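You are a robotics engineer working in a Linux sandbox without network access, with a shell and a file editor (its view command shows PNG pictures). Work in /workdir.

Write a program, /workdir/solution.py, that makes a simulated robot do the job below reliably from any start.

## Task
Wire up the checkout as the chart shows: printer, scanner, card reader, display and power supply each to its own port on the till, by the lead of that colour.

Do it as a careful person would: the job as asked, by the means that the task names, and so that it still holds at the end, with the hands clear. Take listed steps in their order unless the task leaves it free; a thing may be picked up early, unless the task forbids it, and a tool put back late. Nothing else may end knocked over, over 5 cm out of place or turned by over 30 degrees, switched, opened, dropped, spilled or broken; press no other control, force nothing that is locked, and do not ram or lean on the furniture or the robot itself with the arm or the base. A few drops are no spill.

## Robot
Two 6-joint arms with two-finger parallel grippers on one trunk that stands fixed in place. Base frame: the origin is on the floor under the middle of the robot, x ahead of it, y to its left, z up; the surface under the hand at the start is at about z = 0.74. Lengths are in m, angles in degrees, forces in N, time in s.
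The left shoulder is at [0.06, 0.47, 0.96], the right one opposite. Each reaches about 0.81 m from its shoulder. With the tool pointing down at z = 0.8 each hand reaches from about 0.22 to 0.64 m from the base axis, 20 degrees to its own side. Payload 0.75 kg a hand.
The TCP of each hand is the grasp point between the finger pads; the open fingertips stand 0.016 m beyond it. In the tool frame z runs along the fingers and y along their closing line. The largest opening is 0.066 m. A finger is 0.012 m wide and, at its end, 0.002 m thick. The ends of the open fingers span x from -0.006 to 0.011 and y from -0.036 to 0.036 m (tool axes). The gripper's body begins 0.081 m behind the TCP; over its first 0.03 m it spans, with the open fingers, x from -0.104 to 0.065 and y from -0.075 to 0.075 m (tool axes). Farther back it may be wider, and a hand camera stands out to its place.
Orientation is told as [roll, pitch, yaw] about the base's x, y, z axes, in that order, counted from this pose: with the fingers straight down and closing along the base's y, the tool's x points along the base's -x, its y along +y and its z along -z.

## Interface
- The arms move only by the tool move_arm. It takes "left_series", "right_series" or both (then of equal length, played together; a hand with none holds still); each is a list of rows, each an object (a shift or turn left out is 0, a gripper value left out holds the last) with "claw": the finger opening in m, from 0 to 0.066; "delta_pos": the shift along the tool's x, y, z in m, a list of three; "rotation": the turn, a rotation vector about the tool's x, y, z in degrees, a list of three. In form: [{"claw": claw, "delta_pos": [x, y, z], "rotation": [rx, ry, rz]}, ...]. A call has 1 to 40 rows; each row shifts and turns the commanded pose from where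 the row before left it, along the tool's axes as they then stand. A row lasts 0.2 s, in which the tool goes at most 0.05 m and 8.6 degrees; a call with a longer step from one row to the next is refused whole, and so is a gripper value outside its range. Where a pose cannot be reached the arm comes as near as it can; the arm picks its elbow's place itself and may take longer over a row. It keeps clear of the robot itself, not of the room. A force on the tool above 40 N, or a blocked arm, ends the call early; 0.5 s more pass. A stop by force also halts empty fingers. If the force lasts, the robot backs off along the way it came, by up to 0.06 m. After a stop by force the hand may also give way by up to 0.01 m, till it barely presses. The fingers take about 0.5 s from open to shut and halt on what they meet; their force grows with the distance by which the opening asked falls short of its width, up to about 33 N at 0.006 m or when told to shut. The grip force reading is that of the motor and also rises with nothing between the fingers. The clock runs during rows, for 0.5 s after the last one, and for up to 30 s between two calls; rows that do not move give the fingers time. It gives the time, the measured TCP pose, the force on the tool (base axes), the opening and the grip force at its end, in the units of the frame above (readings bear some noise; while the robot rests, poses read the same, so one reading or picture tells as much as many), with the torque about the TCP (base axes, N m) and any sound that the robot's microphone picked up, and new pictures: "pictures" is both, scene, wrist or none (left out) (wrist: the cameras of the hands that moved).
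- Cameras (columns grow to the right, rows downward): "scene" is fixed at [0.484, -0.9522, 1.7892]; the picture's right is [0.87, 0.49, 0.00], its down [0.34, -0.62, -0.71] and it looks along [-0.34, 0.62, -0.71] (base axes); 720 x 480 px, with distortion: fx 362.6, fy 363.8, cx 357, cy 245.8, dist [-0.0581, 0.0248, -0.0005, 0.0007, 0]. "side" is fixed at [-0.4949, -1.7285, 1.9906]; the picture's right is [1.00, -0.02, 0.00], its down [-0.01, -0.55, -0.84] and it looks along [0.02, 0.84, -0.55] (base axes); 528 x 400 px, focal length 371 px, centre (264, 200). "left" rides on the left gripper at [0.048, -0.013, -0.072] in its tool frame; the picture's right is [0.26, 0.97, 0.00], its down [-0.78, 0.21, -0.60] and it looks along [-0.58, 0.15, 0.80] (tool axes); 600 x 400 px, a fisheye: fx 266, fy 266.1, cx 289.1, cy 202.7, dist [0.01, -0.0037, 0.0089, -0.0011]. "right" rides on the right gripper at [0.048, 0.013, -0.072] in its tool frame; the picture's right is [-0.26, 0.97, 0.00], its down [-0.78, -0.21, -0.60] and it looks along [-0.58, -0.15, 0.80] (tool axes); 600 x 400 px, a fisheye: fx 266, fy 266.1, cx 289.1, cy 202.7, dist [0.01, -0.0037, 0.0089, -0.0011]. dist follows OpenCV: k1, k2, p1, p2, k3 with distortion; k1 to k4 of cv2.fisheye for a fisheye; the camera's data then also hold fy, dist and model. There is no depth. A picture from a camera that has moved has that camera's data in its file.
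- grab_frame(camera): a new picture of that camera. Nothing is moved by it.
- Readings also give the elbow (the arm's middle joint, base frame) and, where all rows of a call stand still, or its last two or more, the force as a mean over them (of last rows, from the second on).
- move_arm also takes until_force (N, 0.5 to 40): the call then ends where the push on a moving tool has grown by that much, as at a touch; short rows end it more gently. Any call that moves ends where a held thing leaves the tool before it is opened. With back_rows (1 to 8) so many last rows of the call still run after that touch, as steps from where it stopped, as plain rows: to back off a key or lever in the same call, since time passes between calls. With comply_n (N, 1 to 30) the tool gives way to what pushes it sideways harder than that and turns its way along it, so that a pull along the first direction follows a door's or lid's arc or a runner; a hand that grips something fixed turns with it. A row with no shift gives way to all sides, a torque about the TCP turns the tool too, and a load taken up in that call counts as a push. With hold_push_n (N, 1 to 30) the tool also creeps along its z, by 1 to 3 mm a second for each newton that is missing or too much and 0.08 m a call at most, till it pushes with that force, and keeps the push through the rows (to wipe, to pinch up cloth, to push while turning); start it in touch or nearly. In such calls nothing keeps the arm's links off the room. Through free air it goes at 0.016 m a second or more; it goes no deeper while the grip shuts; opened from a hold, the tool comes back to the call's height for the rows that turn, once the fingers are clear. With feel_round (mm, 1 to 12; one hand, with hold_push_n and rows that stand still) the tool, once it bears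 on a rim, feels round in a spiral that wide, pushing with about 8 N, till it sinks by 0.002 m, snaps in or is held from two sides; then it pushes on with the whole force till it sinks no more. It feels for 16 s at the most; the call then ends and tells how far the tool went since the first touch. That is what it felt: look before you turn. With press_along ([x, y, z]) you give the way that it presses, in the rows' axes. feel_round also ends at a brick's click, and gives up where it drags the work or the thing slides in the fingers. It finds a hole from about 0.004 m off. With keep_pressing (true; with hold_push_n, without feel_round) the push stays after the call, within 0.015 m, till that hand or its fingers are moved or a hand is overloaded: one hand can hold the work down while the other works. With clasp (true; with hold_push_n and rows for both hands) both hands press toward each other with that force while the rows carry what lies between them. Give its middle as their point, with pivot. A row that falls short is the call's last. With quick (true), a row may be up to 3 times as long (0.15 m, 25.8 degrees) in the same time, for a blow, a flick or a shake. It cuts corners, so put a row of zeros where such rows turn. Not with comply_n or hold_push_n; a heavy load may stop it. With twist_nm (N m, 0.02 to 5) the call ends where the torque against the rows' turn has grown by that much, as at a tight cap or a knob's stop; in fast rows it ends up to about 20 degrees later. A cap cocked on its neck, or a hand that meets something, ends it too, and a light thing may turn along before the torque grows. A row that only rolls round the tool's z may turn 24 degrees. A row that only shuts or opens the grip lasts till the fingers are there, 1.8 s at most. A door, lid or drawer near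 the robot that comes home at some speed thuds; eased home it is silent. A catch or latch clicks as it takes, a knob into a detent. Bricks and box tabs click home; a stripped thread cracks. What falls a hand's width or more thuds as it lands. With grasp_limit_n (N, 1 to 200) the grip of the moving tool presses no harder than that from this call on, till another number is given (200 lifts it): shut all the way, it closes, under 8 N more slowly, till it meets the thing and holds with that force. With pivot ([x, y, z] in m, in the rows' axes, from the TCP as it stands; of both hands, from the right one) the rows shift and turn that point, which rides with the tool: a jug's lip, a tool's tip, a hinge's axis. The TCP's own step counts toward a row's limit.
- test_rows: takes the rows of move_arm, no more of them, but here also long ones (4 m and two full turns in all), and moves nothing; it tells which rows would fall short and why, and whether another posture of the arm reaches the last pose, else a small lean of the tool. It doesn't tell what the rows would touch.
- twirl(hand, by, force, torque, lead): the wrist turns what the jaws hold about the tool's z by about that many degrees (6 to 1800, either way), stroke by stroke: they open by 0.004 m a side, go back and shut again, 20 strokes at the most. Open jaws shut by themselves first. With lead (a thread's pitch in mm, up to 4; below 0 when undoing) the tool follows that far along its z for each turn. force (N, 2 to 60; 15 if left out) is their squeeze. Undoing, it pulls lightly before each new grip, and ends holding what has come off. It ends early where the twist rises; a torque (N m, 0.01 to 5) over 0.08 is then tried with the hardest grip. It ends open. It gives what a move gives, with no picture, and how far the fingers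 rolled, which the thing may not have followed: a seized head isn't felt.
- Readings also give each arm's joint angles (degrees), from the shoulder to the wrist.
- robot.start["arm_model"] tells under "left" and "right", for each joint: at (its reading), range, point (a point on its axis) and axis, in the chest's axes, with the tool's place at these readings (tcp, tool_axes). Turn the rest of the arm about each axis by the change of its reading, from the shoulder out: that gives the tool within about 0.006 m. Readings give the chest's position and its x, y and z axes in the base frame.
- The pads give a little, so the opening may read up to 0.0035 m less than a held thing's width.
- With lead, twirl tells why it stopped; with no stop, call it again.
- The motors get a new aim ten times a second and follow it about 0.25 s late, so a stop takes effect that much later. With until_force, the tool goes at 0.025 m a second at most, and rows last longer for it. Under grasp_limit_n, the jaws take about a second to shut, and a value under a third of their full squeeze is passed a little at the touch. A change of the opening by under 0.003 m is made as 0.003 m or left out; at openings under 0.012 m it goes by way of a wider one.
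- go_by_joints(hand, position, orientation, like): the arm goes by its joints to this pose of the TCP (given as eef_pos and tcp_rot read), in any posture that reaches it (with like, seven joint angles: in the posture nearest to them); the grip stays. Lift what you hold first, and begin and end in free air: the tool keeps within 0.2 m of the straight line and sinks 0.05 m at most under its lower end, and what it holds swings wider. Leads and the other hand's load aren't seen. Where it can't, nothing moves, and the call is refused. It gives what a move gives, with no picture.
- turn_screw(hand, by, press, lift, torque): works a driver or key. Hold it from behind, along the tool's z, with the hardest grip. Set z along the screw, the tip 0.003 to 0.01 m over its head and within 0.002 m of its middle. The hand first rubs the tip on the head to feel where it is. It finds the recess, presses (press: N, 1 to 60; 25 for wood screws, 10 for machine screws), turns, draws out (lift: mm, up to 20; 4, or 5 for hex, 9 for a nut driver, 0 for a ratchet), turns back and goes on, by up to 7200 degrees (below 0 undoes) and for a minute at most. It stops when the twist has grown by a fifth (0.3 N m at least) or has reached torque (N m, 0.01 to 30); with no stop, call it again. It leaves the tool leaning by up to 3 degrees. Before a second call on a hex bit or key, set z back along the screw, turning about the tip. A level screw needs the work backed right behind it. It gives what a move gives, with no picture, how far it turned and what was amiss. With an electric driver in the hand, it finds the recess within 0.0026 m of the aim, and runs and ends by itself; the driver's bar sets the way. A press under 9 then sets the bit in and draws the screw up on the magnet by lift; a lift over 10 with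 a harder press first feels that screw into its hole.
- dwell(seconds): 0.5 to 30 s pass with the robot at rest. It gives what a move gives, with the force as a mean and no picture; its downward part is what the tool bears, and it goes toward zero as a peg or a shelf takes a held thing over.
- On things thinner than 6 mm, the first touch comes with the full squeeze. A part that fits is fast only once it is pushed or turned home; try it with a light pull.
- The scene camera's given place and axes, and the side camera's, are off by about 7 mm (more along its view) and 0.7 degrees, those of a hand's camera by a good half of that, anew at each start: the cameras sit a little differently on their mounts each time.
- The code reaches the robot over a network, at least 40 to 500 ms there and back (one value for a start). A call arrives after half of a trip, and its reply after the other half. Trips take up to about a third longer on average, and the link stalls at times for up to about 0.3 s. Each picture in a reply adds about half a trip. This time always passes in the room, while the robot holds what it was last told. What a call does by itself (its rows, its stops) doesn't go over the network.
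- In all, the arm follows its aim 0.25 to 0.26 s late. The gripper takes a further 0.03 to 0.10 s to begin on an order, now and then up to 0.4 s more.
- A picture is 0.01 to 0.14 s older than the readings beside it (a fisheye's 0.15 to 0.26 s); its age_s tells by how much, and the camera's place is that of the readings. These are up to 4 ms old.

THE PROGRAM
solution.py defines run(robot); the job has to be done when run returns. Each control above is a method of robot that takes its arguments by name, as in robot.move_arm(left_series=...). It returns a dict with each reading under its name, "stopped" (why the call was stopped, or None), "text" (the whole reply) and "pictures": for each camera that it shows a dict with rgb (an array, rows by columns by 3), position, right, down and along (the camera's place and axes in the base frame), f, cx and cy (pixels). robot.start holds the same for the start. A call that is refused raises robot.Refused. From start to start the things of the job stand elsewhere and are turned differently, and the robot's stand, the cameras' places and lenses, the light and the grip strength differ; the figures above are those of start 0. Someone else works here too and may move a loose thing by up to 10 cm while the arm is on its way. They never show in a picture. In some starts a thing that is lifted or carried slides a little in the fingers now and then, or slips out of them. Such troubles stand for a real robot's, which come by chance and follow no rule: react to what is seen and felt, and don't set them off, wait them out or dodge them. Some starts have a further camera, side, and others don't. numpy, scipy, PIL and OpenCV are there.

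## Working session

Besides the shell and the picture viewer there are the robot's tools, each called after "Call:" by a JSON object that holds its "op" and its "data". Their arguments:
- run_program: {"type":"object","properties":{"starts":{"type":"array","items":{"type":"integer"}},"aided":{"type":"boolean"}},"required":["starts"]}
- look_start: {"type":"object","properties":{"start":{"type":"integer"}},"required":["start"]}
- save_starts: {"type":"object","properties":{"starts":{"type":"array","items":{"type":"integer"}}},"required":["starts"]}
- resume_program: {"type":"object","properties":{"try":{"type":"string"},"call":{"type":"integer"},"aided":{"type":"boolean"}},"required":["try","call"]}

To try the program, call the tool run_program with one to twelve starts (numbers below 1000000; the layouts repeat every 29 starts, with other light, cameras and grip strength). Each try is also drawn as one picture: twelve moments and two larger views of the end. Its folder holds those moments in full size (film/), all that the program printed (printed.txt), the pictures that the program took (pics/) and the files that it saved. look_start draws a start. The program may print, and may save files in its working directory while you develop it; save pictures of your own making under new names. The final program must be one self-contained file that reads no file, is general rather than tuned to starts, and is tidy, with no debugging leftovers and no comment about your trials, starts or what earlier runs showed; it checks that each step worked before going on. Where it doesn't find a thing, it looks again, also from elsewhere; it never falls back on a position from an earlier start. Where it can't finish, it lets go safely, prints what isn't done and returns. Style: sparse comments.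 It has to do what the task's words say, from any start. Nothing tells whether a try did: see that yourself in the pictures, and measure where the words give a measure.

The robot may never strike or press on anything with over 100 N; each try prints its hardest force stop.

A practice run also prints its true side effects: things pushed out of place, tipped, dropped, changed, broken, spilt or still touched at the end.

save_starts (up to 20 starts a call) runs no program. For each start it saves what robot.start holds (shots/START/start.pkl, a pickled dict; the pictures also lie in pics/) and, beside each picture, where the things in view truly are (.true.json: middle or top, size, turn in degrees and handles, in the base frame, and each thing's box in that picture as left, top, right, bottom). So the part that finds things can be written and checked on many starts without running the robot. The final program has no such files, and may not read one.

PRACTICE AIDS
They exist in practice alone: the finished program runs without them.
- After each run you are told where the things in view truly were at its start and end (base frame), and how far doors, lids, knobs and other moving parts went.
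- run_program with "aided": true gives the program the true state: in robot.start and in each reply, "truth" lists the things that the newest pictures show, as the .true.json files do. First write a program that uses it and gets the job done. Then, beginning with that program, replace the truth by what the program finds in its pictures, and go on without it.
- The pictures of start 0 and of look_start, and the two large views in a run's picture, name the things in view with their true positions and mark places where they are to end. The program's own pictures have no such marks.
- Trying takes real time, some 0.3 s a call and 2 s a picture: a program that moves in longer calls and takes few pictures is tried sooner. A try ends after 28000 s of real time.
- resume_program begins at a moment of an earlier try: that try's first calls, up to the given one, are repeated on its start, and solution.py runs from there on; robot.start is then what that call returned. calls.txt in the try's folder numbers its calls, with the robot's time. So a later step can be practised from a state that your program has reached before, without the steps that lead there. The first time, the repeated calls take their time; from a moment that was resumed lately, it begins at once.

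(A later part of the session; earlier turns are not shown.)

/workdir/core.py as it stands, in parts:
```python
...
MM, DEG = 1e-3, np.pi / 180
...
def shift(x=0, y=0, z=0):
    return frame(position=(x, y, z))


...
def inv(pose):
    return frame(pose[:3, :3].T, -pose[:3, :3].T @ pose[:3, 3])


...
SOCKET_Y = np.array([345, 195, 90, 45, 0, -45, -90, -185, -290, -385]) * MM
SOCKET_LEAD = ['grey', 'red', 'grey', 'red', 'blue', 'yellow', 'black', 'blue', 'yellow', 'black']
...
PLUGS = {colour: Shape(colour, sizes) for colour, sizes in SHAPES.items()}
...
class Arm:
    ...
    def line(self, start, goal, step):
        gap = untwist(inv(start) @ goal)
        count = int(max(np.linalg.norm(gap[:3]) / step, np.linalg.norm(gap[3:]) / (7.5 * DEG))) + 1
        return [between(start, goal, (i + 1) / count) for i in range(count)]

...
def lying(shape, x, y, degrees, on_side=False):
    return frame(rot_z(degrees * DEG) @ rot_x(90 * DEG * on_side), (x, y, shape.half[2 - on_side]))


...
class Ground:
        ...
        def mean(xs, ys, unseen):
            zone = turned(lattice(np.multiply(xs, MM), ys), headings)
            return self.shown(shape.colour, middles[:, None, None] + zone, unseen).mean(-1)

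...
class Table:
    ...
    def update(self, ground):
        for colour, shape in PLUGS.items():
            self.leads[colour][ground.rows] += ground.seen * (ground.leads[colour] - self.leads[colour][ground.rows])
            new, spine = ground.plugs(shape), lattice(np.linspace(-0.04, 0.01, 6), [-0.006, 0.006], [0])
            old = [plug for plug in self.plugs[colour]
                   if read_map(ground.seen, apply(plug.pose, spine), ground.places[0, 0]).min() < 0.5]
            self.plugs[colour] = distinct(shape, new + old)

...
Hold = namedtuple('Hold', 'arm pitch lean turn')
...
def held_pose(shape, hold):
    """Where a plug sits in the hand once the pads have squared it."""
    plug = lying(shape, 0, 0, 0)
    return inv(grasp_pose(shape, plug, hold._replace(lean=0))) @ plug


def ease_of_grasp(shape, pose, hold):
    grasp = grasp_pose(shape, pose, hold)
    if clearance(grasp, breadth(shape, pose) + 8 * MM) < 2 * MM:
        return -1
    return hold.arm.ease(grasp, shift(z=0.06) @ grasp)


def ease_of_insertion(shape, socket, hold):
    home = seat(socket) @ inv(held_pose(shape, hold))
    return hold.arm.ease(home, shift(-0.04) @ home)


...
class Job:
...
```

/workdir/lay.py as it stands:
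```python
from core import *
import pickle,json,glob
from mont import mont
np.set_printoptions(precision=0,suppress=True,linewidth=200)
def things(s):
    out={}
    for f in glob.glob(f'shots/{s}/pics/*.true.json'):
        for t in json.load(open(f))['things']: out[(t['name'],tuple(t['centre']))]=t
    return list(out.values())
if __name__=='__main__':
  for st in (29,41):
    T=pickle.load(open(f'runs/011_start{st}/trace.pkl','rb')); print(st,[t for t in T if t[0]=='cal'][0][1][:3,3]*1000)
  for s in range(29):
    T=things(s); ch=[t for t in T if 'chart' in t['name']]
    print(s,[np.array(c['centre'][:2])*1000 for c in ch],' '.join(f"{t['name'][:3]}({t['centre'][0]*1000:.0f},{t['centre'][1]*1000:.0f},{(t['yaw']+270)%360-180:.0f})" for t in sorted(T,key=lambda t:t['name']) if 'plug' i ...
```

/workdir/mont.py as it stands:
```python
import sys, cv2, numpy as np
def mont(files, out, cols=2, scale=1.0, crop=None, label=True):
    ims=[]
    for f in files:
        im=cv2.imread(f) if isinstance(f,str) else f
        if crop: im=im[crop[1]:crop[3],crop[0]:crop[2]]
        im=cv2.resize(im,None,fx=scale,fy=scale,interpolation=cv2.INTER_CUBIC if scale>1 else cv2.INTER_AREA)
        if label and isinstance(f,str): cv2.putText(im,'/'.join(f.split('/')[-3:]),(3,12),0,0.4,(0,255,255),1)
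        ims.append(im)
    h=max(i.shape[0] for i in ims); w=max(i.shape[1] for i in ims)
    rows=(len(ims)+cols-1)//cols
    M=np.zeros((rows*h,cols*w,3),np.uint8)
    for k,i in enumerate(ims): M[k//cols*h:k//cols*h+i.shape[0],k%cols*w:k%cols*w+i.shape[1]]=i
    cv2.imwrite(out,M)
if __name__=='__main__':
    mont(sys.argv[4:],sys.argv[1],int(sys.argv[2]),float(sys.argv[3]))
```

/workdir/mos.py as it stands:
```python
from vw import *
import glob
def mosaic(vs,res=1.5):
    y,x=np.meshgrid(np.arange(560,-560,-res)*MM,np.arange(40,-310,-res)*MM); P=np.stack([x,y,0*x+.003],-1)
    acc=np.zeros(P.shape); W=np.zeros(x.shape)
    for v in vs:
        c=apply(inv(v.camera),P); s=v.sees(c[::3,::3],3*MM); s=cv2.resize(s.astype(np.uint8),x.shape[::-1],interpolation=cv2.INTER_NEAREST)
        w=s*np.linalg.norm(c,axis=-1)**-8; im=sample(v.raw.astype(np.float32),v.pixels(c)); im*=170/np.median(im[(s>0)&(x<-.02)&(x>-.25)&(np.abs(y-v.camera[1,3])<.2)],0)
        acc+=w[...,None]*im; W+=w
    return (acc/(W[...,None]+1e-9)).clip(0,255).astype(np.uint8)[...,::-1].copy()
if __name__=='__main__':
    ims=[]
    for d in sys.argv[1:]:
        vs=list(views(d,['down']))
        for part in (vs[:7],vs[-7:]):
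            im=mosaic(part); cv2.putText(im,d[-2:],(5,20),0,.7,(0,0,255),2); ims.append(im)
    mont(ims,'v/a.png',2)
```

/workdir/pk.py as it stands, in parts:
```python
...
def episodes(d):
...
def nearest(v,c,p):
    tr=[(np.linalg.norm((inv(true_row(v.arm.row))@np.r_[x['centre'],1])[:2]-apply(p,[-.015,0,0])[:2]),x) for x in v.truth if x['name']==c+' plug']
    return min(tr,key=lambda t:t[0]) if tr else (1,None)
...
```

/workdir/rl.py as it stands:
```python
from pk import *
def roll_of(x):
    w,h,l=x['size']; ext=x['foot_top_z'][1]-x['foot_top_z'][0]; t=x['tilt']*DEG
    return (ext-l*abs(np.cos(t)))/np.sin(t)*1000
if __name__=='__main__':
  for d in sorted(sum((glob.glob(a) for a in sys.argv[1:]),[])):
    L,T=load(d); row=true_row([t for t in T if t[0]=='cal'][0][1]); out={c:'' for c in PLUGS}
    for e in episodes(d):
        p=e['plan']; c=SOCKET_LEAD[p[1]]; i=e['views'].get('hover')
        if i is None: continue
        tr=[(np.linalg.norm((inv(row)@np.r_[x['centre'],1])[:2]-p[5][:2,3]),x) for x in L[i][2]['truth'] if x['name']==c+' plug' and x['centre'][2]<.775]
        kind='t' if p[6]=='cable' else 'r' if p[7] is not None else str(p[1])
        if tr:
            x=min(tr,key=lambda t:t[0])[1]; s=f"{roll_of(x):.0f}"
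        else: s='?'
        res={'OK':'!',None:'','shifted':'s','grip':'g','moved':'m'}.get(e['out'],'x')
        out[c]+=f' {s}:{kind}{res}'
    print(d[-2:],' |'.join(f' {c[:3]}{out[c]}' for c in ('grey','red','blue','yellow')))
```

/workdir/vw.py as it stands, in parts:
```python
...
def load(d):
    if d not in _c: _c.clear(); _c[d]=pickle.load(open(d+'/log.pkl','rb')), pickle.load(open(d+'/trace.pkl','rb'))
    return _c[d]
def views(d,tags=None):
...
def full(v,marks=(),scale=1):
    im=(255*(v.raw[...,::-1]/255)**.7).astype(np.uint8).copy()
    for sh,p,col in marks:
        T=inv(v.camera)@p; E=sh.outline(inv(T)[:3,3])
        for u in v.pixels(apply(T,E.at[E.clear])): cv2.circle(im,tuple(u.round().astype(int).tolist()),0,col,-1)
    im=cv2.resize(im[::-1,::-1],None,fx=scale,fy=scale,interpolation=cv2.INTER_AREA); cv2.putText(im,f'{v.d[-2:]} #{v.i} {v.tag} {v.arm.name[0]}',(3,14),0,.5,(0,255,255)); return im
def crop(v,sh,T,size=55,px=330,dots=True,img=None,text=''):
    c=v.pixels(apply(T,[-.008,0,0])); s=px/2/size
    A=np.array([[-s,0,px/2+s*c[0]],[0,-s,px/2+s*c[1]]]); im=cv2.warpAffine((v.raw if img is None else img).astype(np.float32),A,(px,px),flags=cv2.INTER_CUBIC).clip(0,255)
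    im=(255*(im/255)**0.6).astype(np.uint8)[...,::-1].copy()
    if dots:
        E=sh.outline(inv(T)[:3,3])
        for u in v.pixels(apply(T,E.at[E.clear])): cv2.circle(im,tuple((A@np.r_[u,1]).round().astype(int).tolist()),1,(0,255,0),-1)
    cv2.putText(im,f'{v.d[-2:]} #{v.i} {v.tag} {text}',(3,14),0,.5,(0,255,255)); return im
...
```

```bash
cd /workdir && python mos.py runs/014_start43 runs/014_start44 runs/014_start45 runs/014_start46 && cat vw.py
```

```text
from core import *
import pickle,sys
from mont import mont
class FA: pass
_c={}
def load(d):
    if d not in _c: _c.clear(); _c[d]=pickle.load(open(d+'/log.pkl','rb')), pickle.load(open(d+'/trace.pkl','rb'))
    return _c[d]
def views(d,tags=None):
    L,T=load(d); cal=[t for t in T if t[0]=='cal'][0]; seated=set(); k=None
    for t in T:
        if t[0]=='plan': k=t[1]
        if t[0]=='seated': seated=seated|{t[1]}
        if t[0]!='view' or (tags and t[1] not in tags): continue
        _,tag,name,i,cam,op,*more=t
        a=FA(); a.mount=cal[2][name=='right'][2]; a.q=a.reading=None; a.opening=op; a.pose=lambda:np.eye(4); a.row=cal[1]; a.name=name
        v=View(L[i][2]['pictures'][name],a); v.raw=L[i][2]['pictures'][name]['rgb']; v.camera=cam; v.tag=tag; v.more=more; v.i=i; v.k=k; v.seated=seated; v.truth=L[i][2].get('truth',[]); v.d=d
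        yield v
def truth(v,c):
    out=[]
    for t in v.truth:
        if t['name']==c+' plug':
            p=inv(v.arm.row)@frame(rot_z((t['yaw']+90)*DEG)@rot_y((90-t['tilt'])*DEG),t['centre'])@shift(t['size'][2]/2-PLUGS[c].nose); out.append(p)
    return out
def full(v,marks=(),scale=1):
    im=(255*(v.raw[...,::-1]/255)**.7).astype(np.uint8).copy()
    for sh,p,col in marks:
        T=inv(v.camera)@p; E=sh.outline(inv(T)[:3,3])
        for u in v.pixels(apply(T,E.at[E.clear])): cv2.circle(im,tuple(u.round().astype(int).tolist()),0,col,-1)
    im=cv2.resize(im[::-1,::-1],None,fx=scale,fy=scale,interpolation=cv2.INTER_AREA); cv2.putText(im,f'{v.d[-2:]} #{v.i} {v.tag} {v.arm.name[0]}',(3,14),0,.5,(0,255,255)); return im
def crop(v,sh,T,size=55,px=330,dots=True,img=None,text=''):
    c=v.pixels(apply(T,[-.008,0,0])); s=px/2/size
    A=np.array([[-s,0,px/2+s*c[0]],[0,-s,px/2+s*c[1]]]); im=cv2.warpAffine((v.raw if img is None else img).astype(np.float32),A,(px,px),flags=cv2.INTER_CUBIC).clip(0,255)
    im=(255*(im/255)**0.6).astype(np.uint8)[...,::-1].copy()
    if dots:
        E=sh.outline(inv(T)[:3,3])
        for u in v.pixels(apply(T,E.at[E.clear])): cv2.circle(im,tuple((A@np.r_[u,1]).round().astype(int).tolist()),1,(0,255,0),-1)
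    cv2.putText(im,f'{v.d[-2:]} #{v.i} {v.tag} {text}',(3,14),0,.5,(0,255,255)); return im
if __name__=='__main__':
    d,a,b,tags,cols=sys.argv[1:6]; sc=float(sys.argv[6]) if len(sys.argv)>6 else 1
    mont([full(v,scale=sc) for v in views(d,tags.split(',') if tags!='-' else None) if int(a)<=v.i<=int(b)],'v/a.png',int(cols))
```

View /workdir/v/a.png

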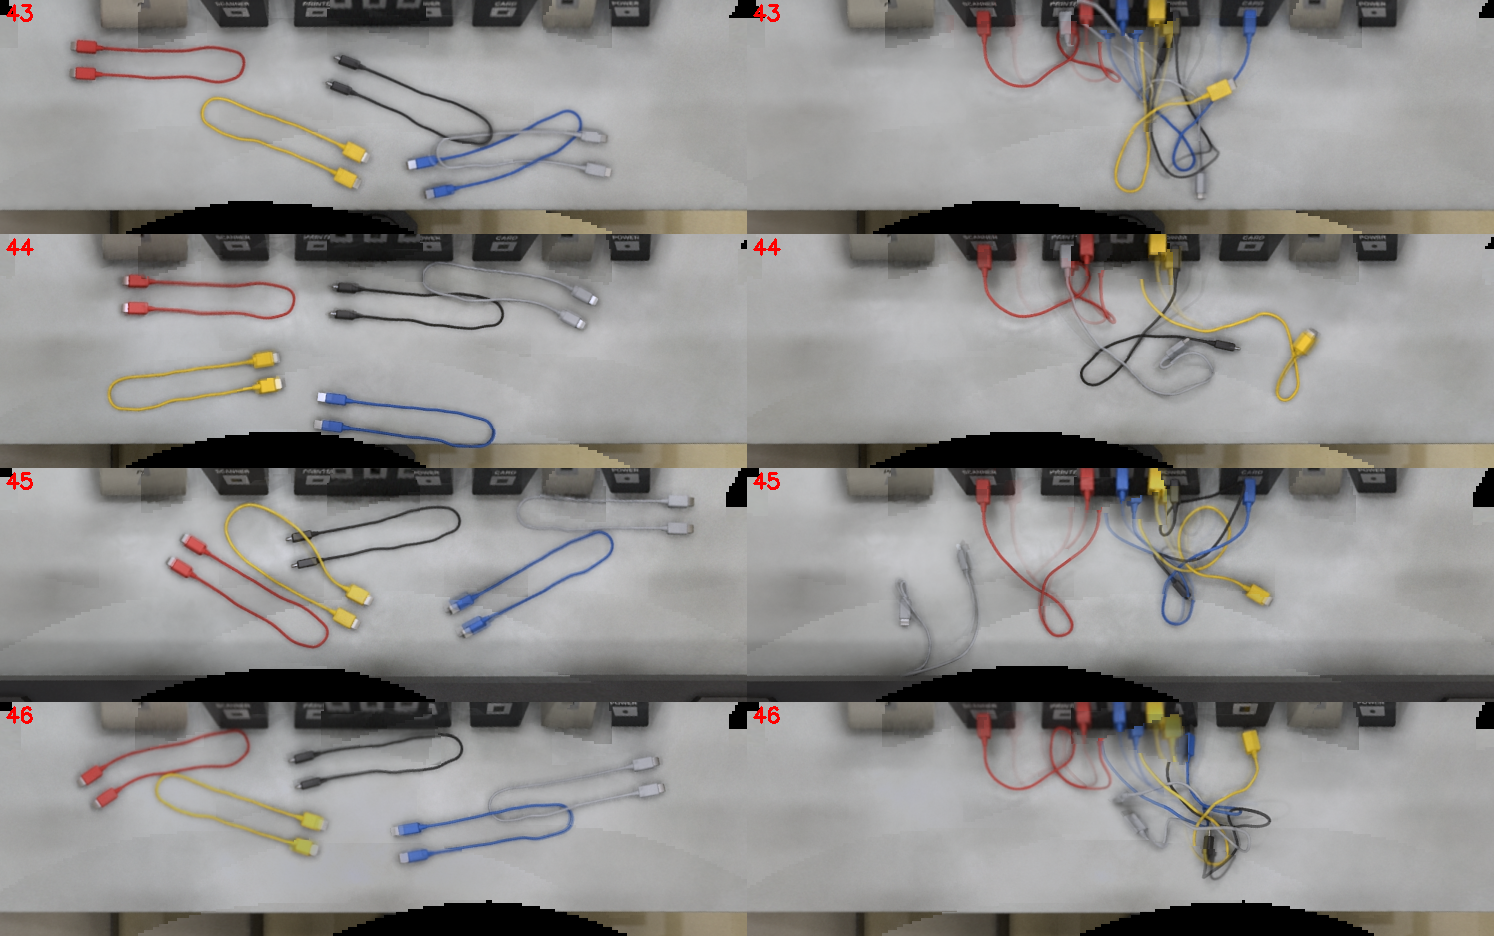

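```bash
cd /workdir && python rl.py 'runs/014*' | cut -c1-330; python - <<'E'
import pickle,glob
for d in sorted(glob.glob('runs/014*')):
    T=pickle.load(open(d+'/trace.pkl','rb')); print(d[-2:],[t[2] for t in T if t[:2]==('info','order')],([t for t in T if t[0]=='cal'][0][1][:2,3]*1000).round(),end='; ')
E
cat g3.py g4.py
```

```text
43  gre 10:r 15:2g 14:2! 10:r 9:r 10:0g 10:0g 19:rg 19:t 10:tg 10:0m | red 10:1! 10:3g 10:3g 10:3g 10:tg 10:3g 11:3! | blu 13:7s 12:7s 15:7! 13:4! | yel 11:5! 11:r 11:r 11:8s 12:8s 10:8s 11:t
44  gre 10:r 10:rm 10:r 20:0g 10:0g 19:t 10:2m 10:2! | red 10:1! 10:3! | blu 13:7s 13:7g 13:7g 13:tg 13:7g 13:7g 13:4g 13:4g 13:4g 13:t 13:tx | yel 11:5! 11:r 10:8s 16:8s
45  gre 10:r 19:0g 17:r 9:rm 9:0g 10:t 17:2m 17:r 20:2x 20:2g 10:tg 19:2m | red 10:1! 10:3! | blu 13:7s 13:7! 16:4! | yel 11:5!
46  gre 10:r 10:r 10:2! 21:rm 21:0g 20:0g 19:t 19:tg 18:0s | red 10:1! 10:3! | blu 13:7s 14:7s 14:7s 15:t 13:t 13:tg 13:4! | yel 11:5! 11:r 14:8s 11:8s 11:8s 11:t 11:t
47  gre 10:r 10:r 15:0s 16:0s 20:rm 20:tg 19:rm 19:rm 19:rm 19:tg 19:rm 19:rm | red 10:1! 10:3! | blu 13:7x 13:7s 13:7s 13:t 13:tg 12:7s 13:4! | yel 11:5!
48  gre 10:rg 10:rg 10:r 10:r 16:0m 16:tg 16:2m 16:2m 16:2m 16:tg 14:2! | red 10:1! 10:3! | blu 13:7s 13:7s 13:7s 13:t 13:t 15:t 14:4s 17:4! | yel 11:5! 11:r 13:8!
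49  gre 10:r 10:0! 10:2g 10:2g 10:2g 10:tg 10:2g 10:2g | red 10:1! 10:3! | blu 13:7s 13:7! 13:4! | yel 11:5! 11:8s 13:8s 13:8s 14:t 19:t 16:tg
50  gre 10:r 10:r 10:2! 10:t 9:0s 18:0g 18:0m 18:t 20:t | red 10:1! 10:3! | blu 13:7s 14:7! 13:4! | yel 11:5! 11:8g 11:r 10:8s 11:8s 10:t 10:t
51  gre 10:r 10:r 10:0! 10:2g 10:2m 10:t 10:2g 14:tg 10:2! | red 10:1! 10:3! | blu 13:7s 13:7s 16:7! 18:4g 18:4g 18:4g 18:t 19:t 19:tg | yel 11:5! 11:8s 17:8x
52  gre 10:r 16:2g 20:2g 20:2g 10:t 11:tg 20:0g 20:0g 20:0g 19:tg 20:0g 20:0g | red | blu 13:7s 13:7s 13:7m 13:tg 13:7m 13:7m 13:4m 13:4m | yel
53  gre 10:r 10:2! 10:0! | red 10:rg 10:r 17:1g 17:1g 17:tx 9:1! | blu 13:7s 13:7! 15:4x 16:4x 16:4x 16:tg 16:4g 17:4x | yel 11:5g 11:5! 30:t 12:tg 30:tg 30:tg 20:tg 20:t
54  gre 10:r 10:2! 10:r 10:0! | red | blu 13:rg 19:rg 12:7m 12:t 18:tg 13:7s 13:r 13:4! | yel 11:rm 11:5g 11:5m 11:t 11:t 11:t 12:8s 22:rx
43 [0] [490.  44.]; 44 [1] [494.  43.]; 45 [1] [442.  -3.]; 46 [2] [538. 139.]; 47 [1] [492.  43.]; 48 [1] [487.  42.]; 49 [1] [489.  36.]; 50 [2] [492.  41.]; 51 [1] [490.  40.]; 52 [0] [492.  32.]; 53 [0] [444. 137.]; 54 [0] [487.  42.]; from vw import *
import time
class R: pass
def P(p): return None if p is None else f'({p[0,3]*1000:.0f},{p[1,3]*1000:.0f},{p[2,3]*1000:.0f},{heading(p):.0f})'
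for d in sys.argv[1:]:
    L,T=load(d); r=R(); r.start=L[0][2]; job=Job(r); cal=[t for t in T if t[0]=='cal'][0]
    for a,c in zip(job.arms,cal[2]): a.row=cal[1]; a.zeros,a.flange,a.mount=c
    for v in list(views(d,['down']))[-7:]:
        job.seated=set(v.seated); job.table.update(Ground(v,job.solids()))
    job.look_down=lambda *a:None
    print(d,job.seated)
    for k in range(10):
        for f in (0,3):
            if k in job.seated: continue
            job.failures[k]=f; t=time.time()
            try: p=job.choose(k,1); print(k,f,p.shape.colour,round(p.merit,2),p.hold.arm.name,p.hold[1:],P(p.pose),p.drop is not None and (P(p.drop@held_pose(p.shape,p.hold)),hand_angles(p.drop).round()),round(time.time()-t,1))
            except Trouble as e: print(k,f,e,round(time.time()-t,1))
from core import *
import pickle
np.set_printoptions(precision=1,suppress=True,linewidth=250)
class R: pass
r=R(); r.start=pickle.load(open('shots/0/start.pkl','rb')); job=Job(r); a=job.arms[1]
for k in range(10):
    sh=PLUGS[SOCKET_LEAD[k]]
    print(k,[round(1000*clearance(seat(k)@inv(held_pose(sh,Hold(a,p,0,0))),2*sh.half_width)) for p in (-15,-20,-25,-30,-35,-40)])
```

```bash
cd /workdir && cat > g7.py <<'E'
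from core import *
import pickle
np.set_printoptions(precision=1,suppress=True,linewidth=250)
class R: pass
r=R(); r.start=pickle.load(open('shots/0/start.pkl','rb')); job=Job(r)
import collections
for row in ((.495,.04),(.445,-.01),(.445,.14),(.545,.14)):
    print('row',row)
    for a in job.arms:
        a.row=shift(*row,.74)
        print(a.name[0],'ins',[ (k,[round(ease_of_insertion(PLUGS[SOCKET_LEAD[k]],k,Hold(a,p,0,0)),1) for p in (-15,-25,-35)]) for k in ((0,2,3,4,5,6) if a.side>0 else (2,3,4,5,6,9))])
    sh=PLUGS['grey']
    for a in job.arms:
      for h in (-120,-90,-45,0,45,90,120):
        o=[]
        for x in (-.08,-.16):
            ys=[y for y in np.arange(-.5,.5,.01) if ease_of_grasp(sh,lying(sh,x,y,h),Hold(a,-25,0,0))>0.1]
            o.append((round(min(ys),2),round(max(ys),2)) if ys else None)
        print(a.name[0],h,o,end='; ')
      print()
E
python g7.py | sed 's/np.float64//g'; python - <<'E'
import pickle,glob,collections
c=collections.Counter()
import numpy as np
for d in sorted(glob.glob('/workdir/runs/01[134]*')):
    T=pickle.load(open(d+'/trace.pkl','rb')); r=[t for t in T if t[0]=='cal'][0][1]; c[int(d[-2:])%29]=tuple((r[:2,3]*1000).round().tolist())
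print(sorted(c.items()))
E
```

```text
row (0.495, 0.04)
l ins [(0, [(0.8), (-0.1), (-0.7)]), (2, [1, 1, 1]), (3, [1, 1, 1]), (4, [1, 1, 1]), (5, [(-0.1), (0.7), 1]), (6, [(-0.6), (-0.6), (0.0)])]
r ins [(2, [(-0.6), (-0.6), (-0.6)]), (3, [(-0.6), (-0.6), (-0.6)]), (4, [(-0.6), (-0.6), (0.4)]), (5, [(0.3), (0.9), 1]), (6, [1, 1, 1]), (9, [(0.9), (0.1), (0.1)])]
l -120 [((0.05), (0.49)), ((-0.15), (0.49))]; l -90 [((-0.15), (0.49)), ((-0.2), (0.49))]; l -45 [((-0.16), (0.49)), ((-0.2), (0.49))]; l 0 [((-0.11), (0.27)), ((-0.14), (0.3))]; l 45 [((-0.02), (0.49)), ((-0.05), (0.49))]; l 90 [((0.06), (0.49)), ((0.01), (0.49))]; l 120 [((0.2), (0.49)), ((0.23), (0.49))]; 
r -120 [((-0.5), (-0.3)), ((-0.5), (-0.31))]; r -90 [((-0.5), (-0.14)), ((-0.5), (-0.09))]; r -45 [((-0.5), (-0.06)), ((-0.5), (-0.03))]; r 0 [((-0.35), (0.03)), ((-0.38), (0.06))]; r 45 [((-0.5), (0.08)), ((-0.5), (0.12))]; r 90 [((-0.5), (0.07)), ((-0.5), (0.12))]; r 120 [((-0.5), (-0.05)), ((-0.5), (0.07))]; 
row (0.445, -0.01)
l ins [(0, [(0.7), (0.1), (0.1)]), (2, [1, 1, 1]), (3, [1, 1, 1]), (4, [(0.8), 1, 1]), (5, [(-0.6), (0.2), (0.7)]), (6, [(-0.6), (-0.6), (-0.6)])]
r ins [(2, [(-0.6), (-0.6), (-0.2)]), (3, [(0.2), (0.8), 1]), (4, [1, 1, 1]), (5, [1, 1, 1]), (6, [1, 1, 1]), (9, [(0.4), (-0.3), (-1.3)])]
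l -120 [((0.05), (0.49)), ((-0.13), (0.49))]; l -90 [((-0.13), (0.49)), ((-0.17), (0.49))]; l -45 [((-0.14), (0.49)), ((-0.17), (0.49))]; l 0 [((-0.08), (0.35)), ((-0.1), (0.34))]; l 45 [((0.01), (0.49)), ((-0.02), (0.49))]; l 90 [((0.07), (0.49)), ((0.03), (0.49))]; l 120 [((0.31), (0.49)), ((0.35), (0.49))]; 
r -120 [((-0.5), (-0.3)), ((-0.5), (-0.33))]; r -90 [((-0.5), (-0.05)), ((-0.5), (-0.01))]; r -45 [((-0.5), (0.01)), ((-0.49), (0.04))]; r 0 [((-0.33), (0.1)), ((-0.32), (0.12))]; r 45 [((-0.5), (0.16)), ((-0.5), (0.19))]; r 90 [((-0.5), (0.15)), ((-0.5), (0.19))]; r 120 [((-0.5), (-0.05)), ((-0.5), (0.15))]; 
row (0.445, 0.14)
l ins [(0, [(0.3), (-0.7), (-2.8)]), (2, [1, (0.8), (0.8)]), (3, [1, 1, 1]), (4, [1, 1, 1]), (5, [1, 1, 1]), (6, [1, 1, 1])]
r ins [(2, [(-0.6), (-0.6), (-0.6)]), (3, [(-0.6), (-0.6), (-0.6)]), (4, [(-0.6), (-0.6), (-0.6)]), (5, [(-0.6), (-0.6), (-0.6)]), (6, [(-0.6), (0.4), (0.8)]), (9, [1, (0.7), (0.7)])]
l -120 [((0.05), (0.49)), ((-0.28), (0.46))]; l -90 [((-0.28), (0.49)), ((-0.32), (0.49))]; l -45 [((-0.29), (0.49)), ((-0.32), (0.49))]; l 0 [((-0.23), (0.49)), ((-0.25), (0.49))]; l 45 [((-0.14), (0.45)), ((-0.17), (0.36))]; l 90 [((-0.08), (0.49)), ((-0.12), (0.49))]; l 120 [((0.2), (0.49)), ((0.2), (0.49))]; 
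r -120 [((-0.5), (-0.41)), ((-0.5), (-0.48))]; r -90 [((-0.5), (-0.2)), ((-0.5), (-0.16))]; r -45 [((-0.5), (-0.14)), ((-0.5), (-0.11))]; r 0 [((-0.48), (-0.05)), ((-0.47), (-0.03))]; r 45 [((-0.5), (0.01)), ((-0.2), (0.04))]; r 90 [((-0.5), (0.0)), ((-0.5), (0.04))]; r 120 [((-0.5), (-0.05)), ((-0.5), (0.0))]; 
row (0.545, 0.14)
l ins [(0, [1, (-0.0), (-2.4)]), (2, [1, 1, (0.7)]), (3, [1, 1, 1]), (4, [1, 1, 1]), (5, [1, 1, 1]), (6, [(0.3), 1, 1])]
r ins [(2, [(-0.6), (-0.6), (-0.6)]), (3, [(-0.6), (-0.6), (-0.6)]), (4, [(-0.6), (-0.6), (-0.6)]), (5, [(-0.6), (-0.6), (-0.6)]), (6, [(-0.6), (-0.6), (-0.6)]), (9, [1, (1.0), (0.6)])]
l -120 [((0.05), (0.49)), ((-0.22), (0.49))]; l -90 [((-0.21), (0.49)), ((-0.27), (0.49))]; l -45 [((-0.23), (0.49)), ((-0.28), (0.49))]; l 0 [((-0.18), (0.49)), ((-0.22), (0.49))]; l 45 [((-0.09), (0.49)), ((-0.13), (0.45))]; l 90 [((0.0), (0.49)), ((-0.06), (0.49))]; l 120 [((0.2), (0.49)), ((0.06), (0.49))]; 
r -120 [((-0.5), (-0.32)), ((-0.5), (-0.34))]; r -90 [((-0.5), (-0.28)), ((-0.5), (-0.22))]; r -45 [((-0.5), (-0.19)), ((-0.5), (-0.15))]; r 0 [((-0.45), (-0.1)), ((-0.46), (-0.06))]; r 45 [((-0.5), (-0.05)), ((-0.5), (0.0))]; r 90 [((-0.5), (-0.07)), ((-0.5), (-0.01))]; r 120 [((-0.5), (-0.26)), ((-0.5), (-0.06))]; 
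[(0, (498.0, 36.0)), (1, (494.0, 38.0)), (2, (493.0, 45.0)), (3, (492.0, 86.0)), (4, (495.0, 44.0)), (5, (494.0, -7.0)), (6, (494.0, -5.0)), (12, (444.0, -8.0)), (14, (490.0, 44.0)), (15, (494.0, 43.0)), (16, (442.0, -3.0)), (17, (538.0, 139.0)), (18, (492.0, 43.0)), (19, (487.0, 42.0)), (20, (489.0, 36.0)), (21, (492.0, 41.0)), (22, (490.0, 40.0)), (23, (492.0, 32.0)), (24, (444.0, 137.0)), (25, (487.0, 42.0))]
```

```bash
cd /workdir && cat > lay2.py <<'E'
from lay import *
COL={'grey':(150,150,150),'red':(0,0,255),'blue':(255,0,0),'yellow':(0,200,230),'black':(0,0,0)}
im=np.full((2*440,1200,3),255,np.uint8)
def px(p,k): return (int(600-p[1]*1000),int(k*440+600-p[0]*1000))
for s in range(29):
    T=things(s); o=f'{s}: '
    for c in COL:
        P=[t for t in T if t['name']==c+' plug']
        if len(P)<2: o+=f'{c[:3]}?{len(P)} '
        if not P: continue
        m=np.mean([t['centre'][:2] for t in P],0); h=np.angle(np.mean([np.exp(1j*(t['yaw']+90)*DEG) for t in P])); ap=m-.24*np.array([np.cos(h),np.sin(h)])
        for t in P: cv2.circle(im,px(t['centre'],0),4,COL[c],-1)
        cv2.line(im,px(m,1),px(ap,1),COL[c],1); cv2.circle(im,px(m,1),4,COL[c],-1)
        if c=='grey': o+=f'plugs {m*1000} h{h/DEG:.0f} apex {ap*1000}'
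    print(o)
for k in (0,1):
    cv2.line(im,px((.495,.6),k),px((.495,-.6),k),(0,128,0)); cv2.line(im,px((.23,.6),k),px((.23,-.6),k),(0,128,0))
    for y,c in zip(SOCKET_Y,SOCKET_LEAD): cv2.circle(im,px((.51,y+.04),k),8,COL[c],2)
cv2.imwrite('v/a.png',im)
E
python lay2.py
```

```text
0: plugs [ 429. -232.] h-61 apex [313. -22.]
1: plugs [ 336. -306.] h-94 apex [353. -66.]
2: plugs [ 411. -312.] h-71 apex [333. -85.]
3: plugs [ 414. -226.] h-106 apex [480.   4.]
4: plugs [ 394. -307.] h-60 apex [274. -99.]
5: plugs [ 386. -328.] h-103 apex [439. -95.]
6: plugs [ 386. -413.] h-86 apex [ 369. -174.]
7: plugs [ 397. -360.] h-79 apex [ 352. -125.]
8: plugs [ 430. -241.] h-88 apex [422.  -1.]
9: plugs [ 416. -328.] h-102 apex [465. -93.]
10: plugs [ 395. -233.] h-71 apex [317.  -7.]
11: plugs [ 420. -294.] h-96 apex [443. -56.]
12: plugs [ 392. -431.] h-93 apex [ 405. -191.]
13: plugs [ 416. -205.] h-121 apex [540.   1.]
14: plugs [ 306. -288.] h-99 apex [343. -51.]
15: plugs [ 426. -266.] h-118 apex [538. -54.]
16: plugs [ 411. -466.] h-91 apex [ 415. -226.]
17: plugs [ 468. -271.] h-78 apex [421. -36.]
18: plugs [ 422. -239.] h-66 apex [325. -20.]
19: plugs [ 386. -350.] h-78 apex [ 336. -115.]
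20: plugs [ 322. -317.] h-63 apex [ 213. -103.]
21: plugs [ 312. -316.] h-101 apex [358. -80.]
22: plugs [ 412. -278.] h-76 apex [353. -46.]
23: plugs [ 456. -408.] h-75 apex [ 394. -176.]
24: plugs [ 298. -224.] h-68 apex [210.  -1.]
25: plugs [ 414. -261.] h-78 apex [365. -26.]
26: plugs [ 380. -362.] h-82 apex [ 348. -125.]
27: plugs [ 323. -347.] h-93 apex [ 336. -107.]
28: plugs [ 349. -262.] h-88 apex [338. -22.]
```

View /workdir/v/a.png

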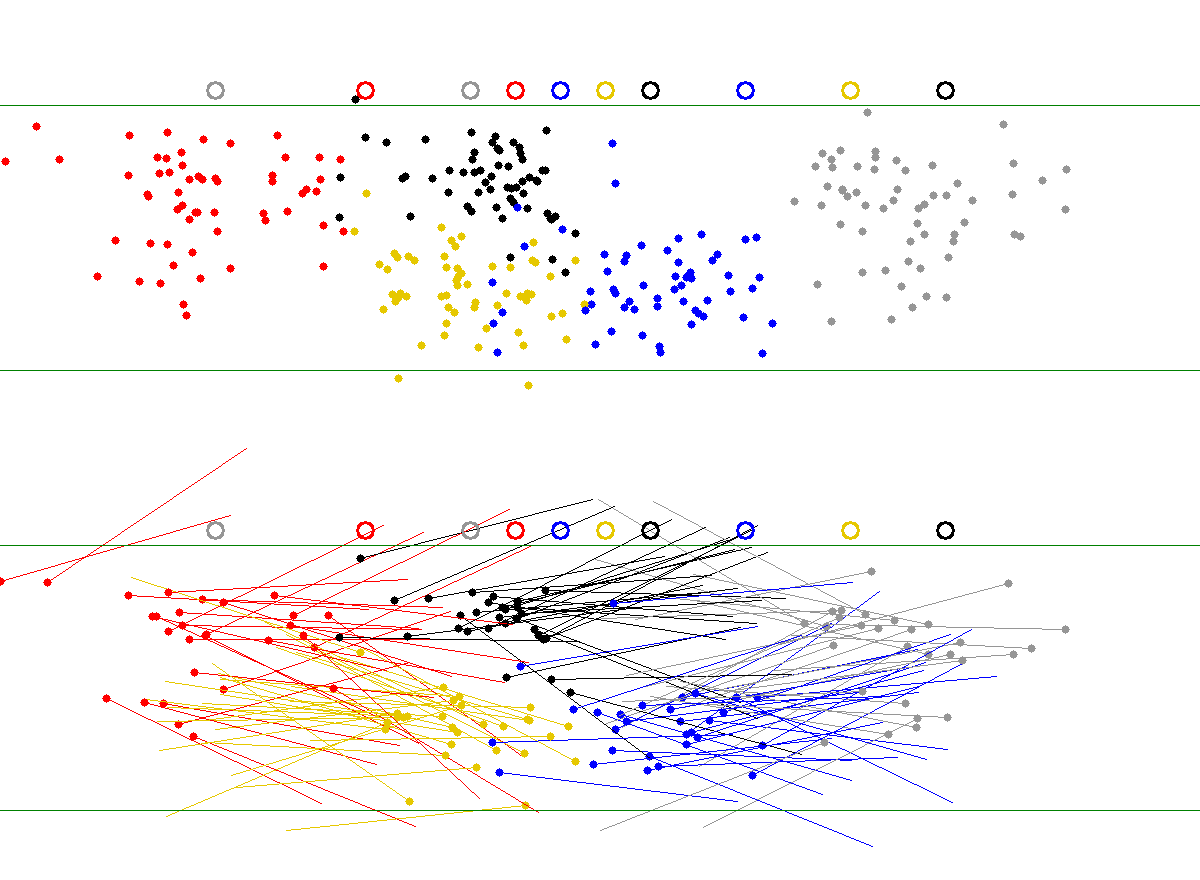

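```bash
cd /workdir && cat > g8.py <<'E'
from mos import *
from pk import episodes
from tr import P
ims=[]
for d in sorted(glob.glob('runs/014*')):
    E=[e for e in episodes(d) if SOCKET_LEAD[e['plan'][1]]=='grey']
    k=next(i for i,e in enumerate(E) if e['out'] is None)
    a,b=E[k]['plan'][8],E[k+1]['views'].get('hover',E[k+1]['plan'][8])
    p=E[k]['plan']; print(d[-2:],P(p[5]),'->',P(p[7]@held_pose(PLUGS['grey'],Hold(None,*p[2]))),p[2],'next',P(E[k+1]['plan'][5]))
    vs=[v for v in views(d,['down']) if a<=v.i<=b]
    im=mosaic(vs)[:215,250:700]; cv2.putText(im,d[-2:],(5,20),0,.7,(0,0,255),2); ims.append(im)
mont(ims,'v/a.png',3)
E
python g8.py
```

```text
43 (-217,-346,-101) -> (-80,-120,-90) (-12, 0, 0) next (-30,-139,-30)
44 (-59,-329,-118) -> (-120,-120,-90) (-25, 0, 180) next (-84,-260,-109S)
45 (-10,-471,-92) -> (-100,-60,-90) (-25, 0, 180) next (-120,-82,-149)
46 (-42,-411,-76) -> (-160,-120,0) (-25, 0, 0) next (-103,-368,-68)
47 (-46,-284,-66) -> (-140,-120,-60) (-25, 0, 0) next (-97,-270,-87)
48 (-63,-399,-80) -> (-100,-120,-30) (-25, 0, 0) next (-76,-328,-81)
49 (-151,-354,-64) -> (-100,-60,-30) (-25, 0, 0) next (-93,-53,-3)
50 (-181,-332,-85) -> (-120,-150,-90) (-25, 0, 0) next (-221,-319,-106)
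51 (-59,-329,-76) -> (-180,-150,-60) (-25, 0, 0) next (-135,-226,-39)
52 (-52,-467,-74) -> (-120,-90,-60) (-25, 0, 0) next (-190,-99,-97)
53 (-161,-385,-69) -> (-80,-270,-60) (-25, 0, 0) next (-136,-339,-65)
54 (-96,-321,-77) -> (-120,-150,-90) (-25, 0, 0) next (-132,-165,-84)
```

View /workdir/v/a.png

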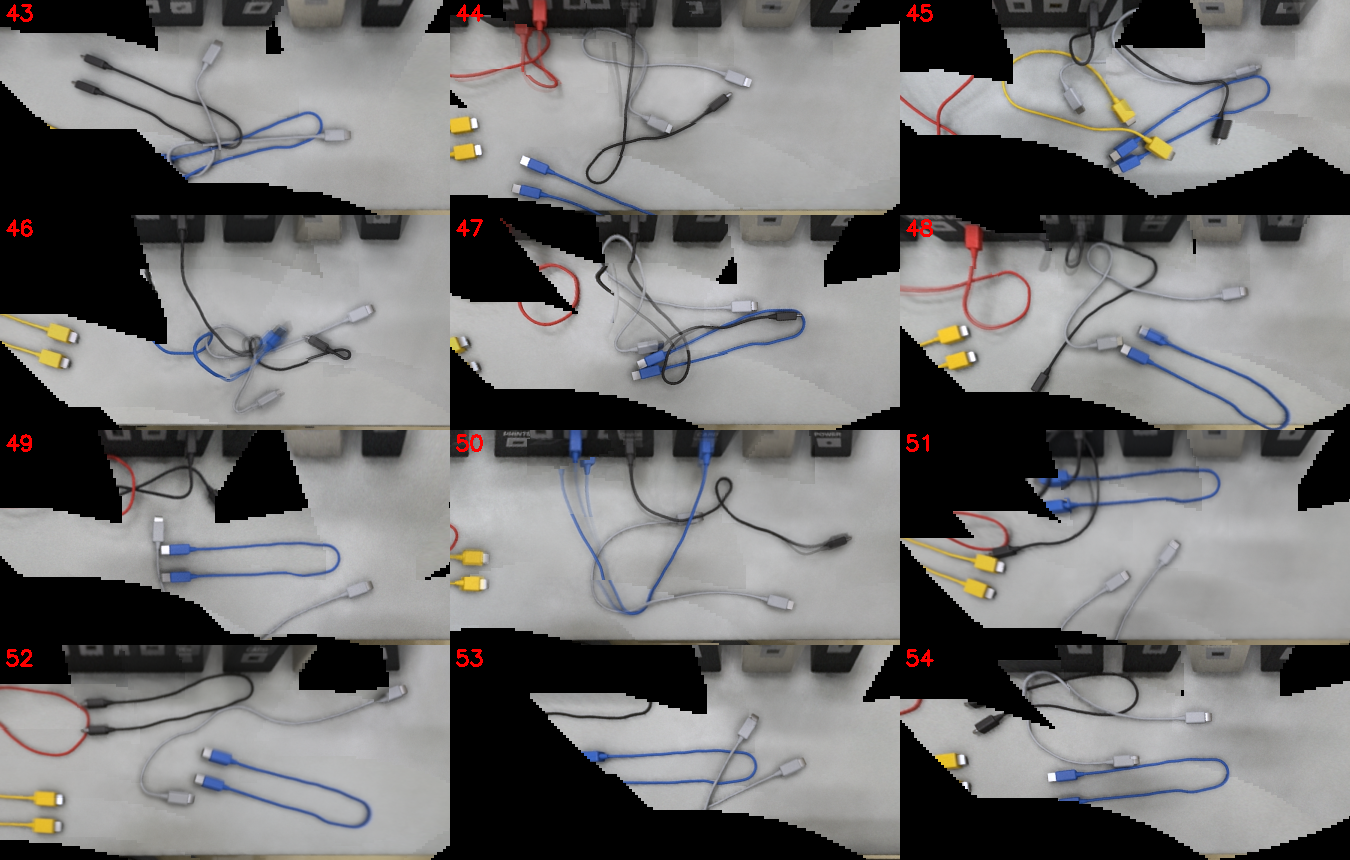

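```bash
cd /workdir && cat > g9.py <<'E'
# collect close views with truth extents
from rl import *
out=[]
for d in sorted(glob.glob('runs/014*')):
    V={v.i:v for v in views(d,['hover','close'])}; last=None
    for e in episodes(d):
        p=e['plan']; c=SOCKET_LEAD[p[1]]
        if p[6]=='cable' or 'close' not in e['views']: continue
        v=V[e['views']['close']]; pose=v.more[1]; dist,x=nearest(v,c,pose)
        if last is not None and np.linalg.norm((last-pose)[:2,3])<.004: continue
        last=pose
        if dist>.02: x=None
        h=V[e['views']['hover']]
        for w in (v,h): w.arm.pose=None
        out.append((c,v,h,pose,x,e['o'],p[2],e['g']))
pickle.dump(out,open('close.pkl','wb')); print(len(out))
E
python g9.py; ls -la close.pkl; cat > g10.py <<'E'
from rl import *
D=pickle.load(open('close.pkl','rb')); ims=[]
for n,(c,v,h,pose,x,o,hold,g) in enumerate(D):
    if x is None: continue
    r=roll_of(x)
    if r>2000*PLUGS[c].half_height+2 and c!='black':
        T=inv(v.camera)@pose
        im=crop(v,PLUGS[c],T,0.035*266/np.linalg.norm(T[:3,3]),230,dots=False,text=f'{n}')
        cv2.putText(im,f"e{r:.1f} t{x['tilt']:.0f} z{(x['foot_top_z'][0]-.74)*1000:.0f} o{o[0] if o else 9:.1f} l{hold[1]}",(3,222),0,.45,(0,0,255)); ims.append(im)
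print(len(ims)); mont(ims[:35],'v/a.png',7)
E
python g10.py
```

```text
-rw-r--r-- 1 agent agent 1578919405 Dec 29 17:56 close.pklbash:  6009 Killed                     python g9.py
Traceback (most recent call last):
  File "/workdir/g10.py", line 2, in <module>
    D=pickle.load(open('close.pkl','rb')); ims=[]
EOFError: Ran out of input
```

View /workdir/v/a.png

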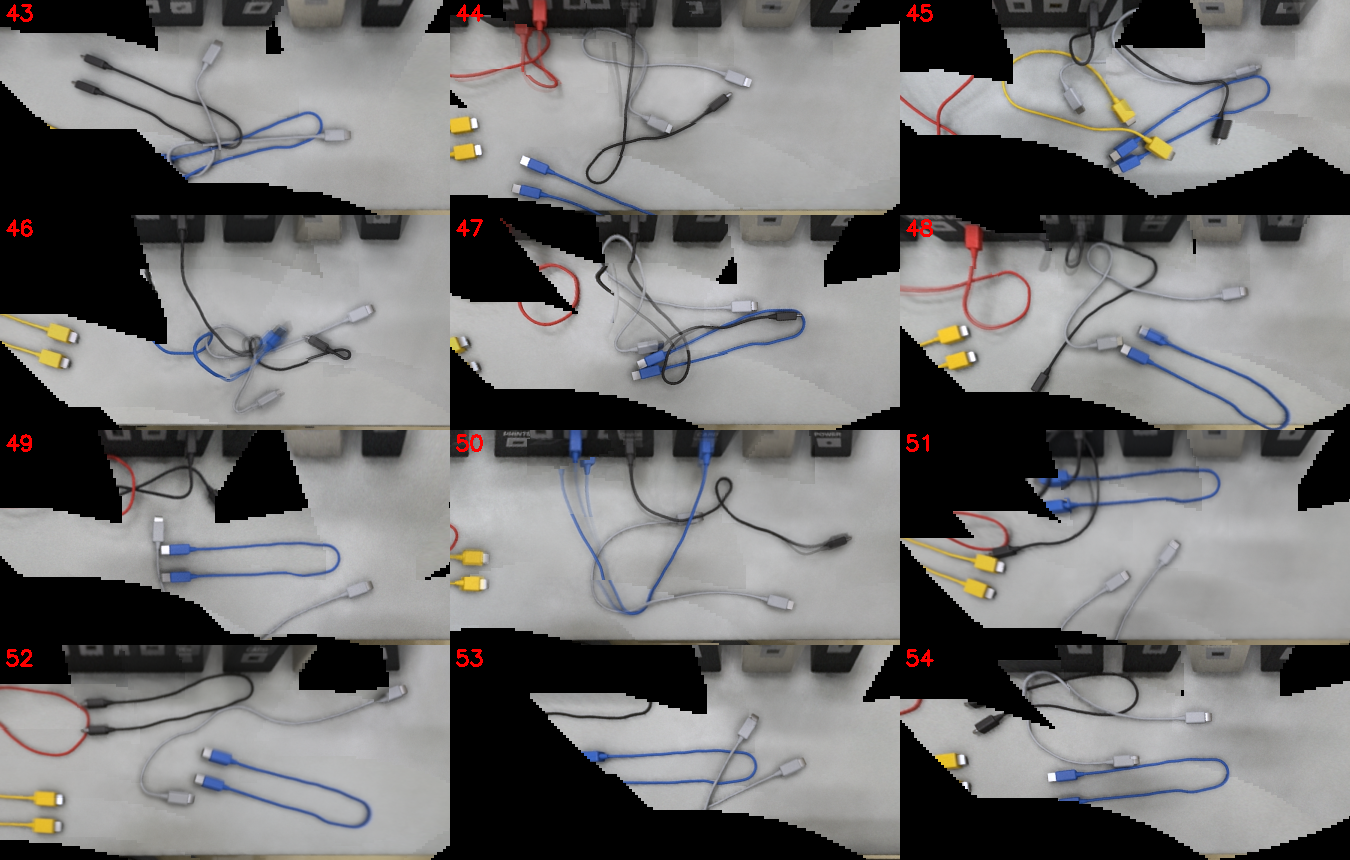

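```bash
cd /workdir && rm close.pkl; df -h . | tail -1; free -m | head -2; du -sh runs; cat > g9.py <<'E'
# collect close views with truth extents
from rl import *
import copy
def slim(v):
    v=copy.copy(v); v.rgb=v.grey=None; v.arm=dict(mount=v.arm.mount,row=v.arm.row,name=v.arm.name); return v
def fat(v):
    v=copy.copy(v); a=FA(); a.__dict__.update(v.arm); v.arm=a; v.rgb=cv2.GaussianBlur(v.raw.astype(np.float32),(0,0),.7); v.grey=v.rgb.mean(2); v.relative=None; return v
if __name__=='__main__':
  out=[]
  for d in sorted(sum((glob.glob(a) for a in sys.argv[2:]),[])):
    V={v.i:slim(v) for v in views(d,['hover','close'])}; last=None
    for e in episodes(d):
        p=e['plan']; c=SOCKET_LEAD[p[1]]
        if p[6]=='cable' or 'close' not in e['views']: continue
        v=V[e['views']['close']]; pose=v.more[1]; dist,x=nearest(fat(v),c,pose)
        if last is not None and np.linalg.norm((last-pose)[:2,3])<.004: continue
        last=pose
        if dist>.02: x=None
        out.append((c,v,V[e['views']['hover']],pose,x,e['o'],p[2],e['g']))
  pickle.dump(out,open(sys.argv[1],'wb')); print(len(out))
E
python g9.py close.pkl 'runs/014*'; ls -la close.pkl; sed -i 's/^from rl import \*/from g9 import */; s/^    r=roll_of(x)/    r=roll_of(x); v=fat(v)/' g10.py; python g10.py
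```

```text
/dev/vda        252G  7.1G   75G   9% /
               total        used        free      shared  buff/cache   available
Mem:            3984         379        3524          13         304        3605
5.2G	runs
220
-rw-r--r-- 1 agent agent 318224681 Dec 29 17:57 close.pkl
34
```

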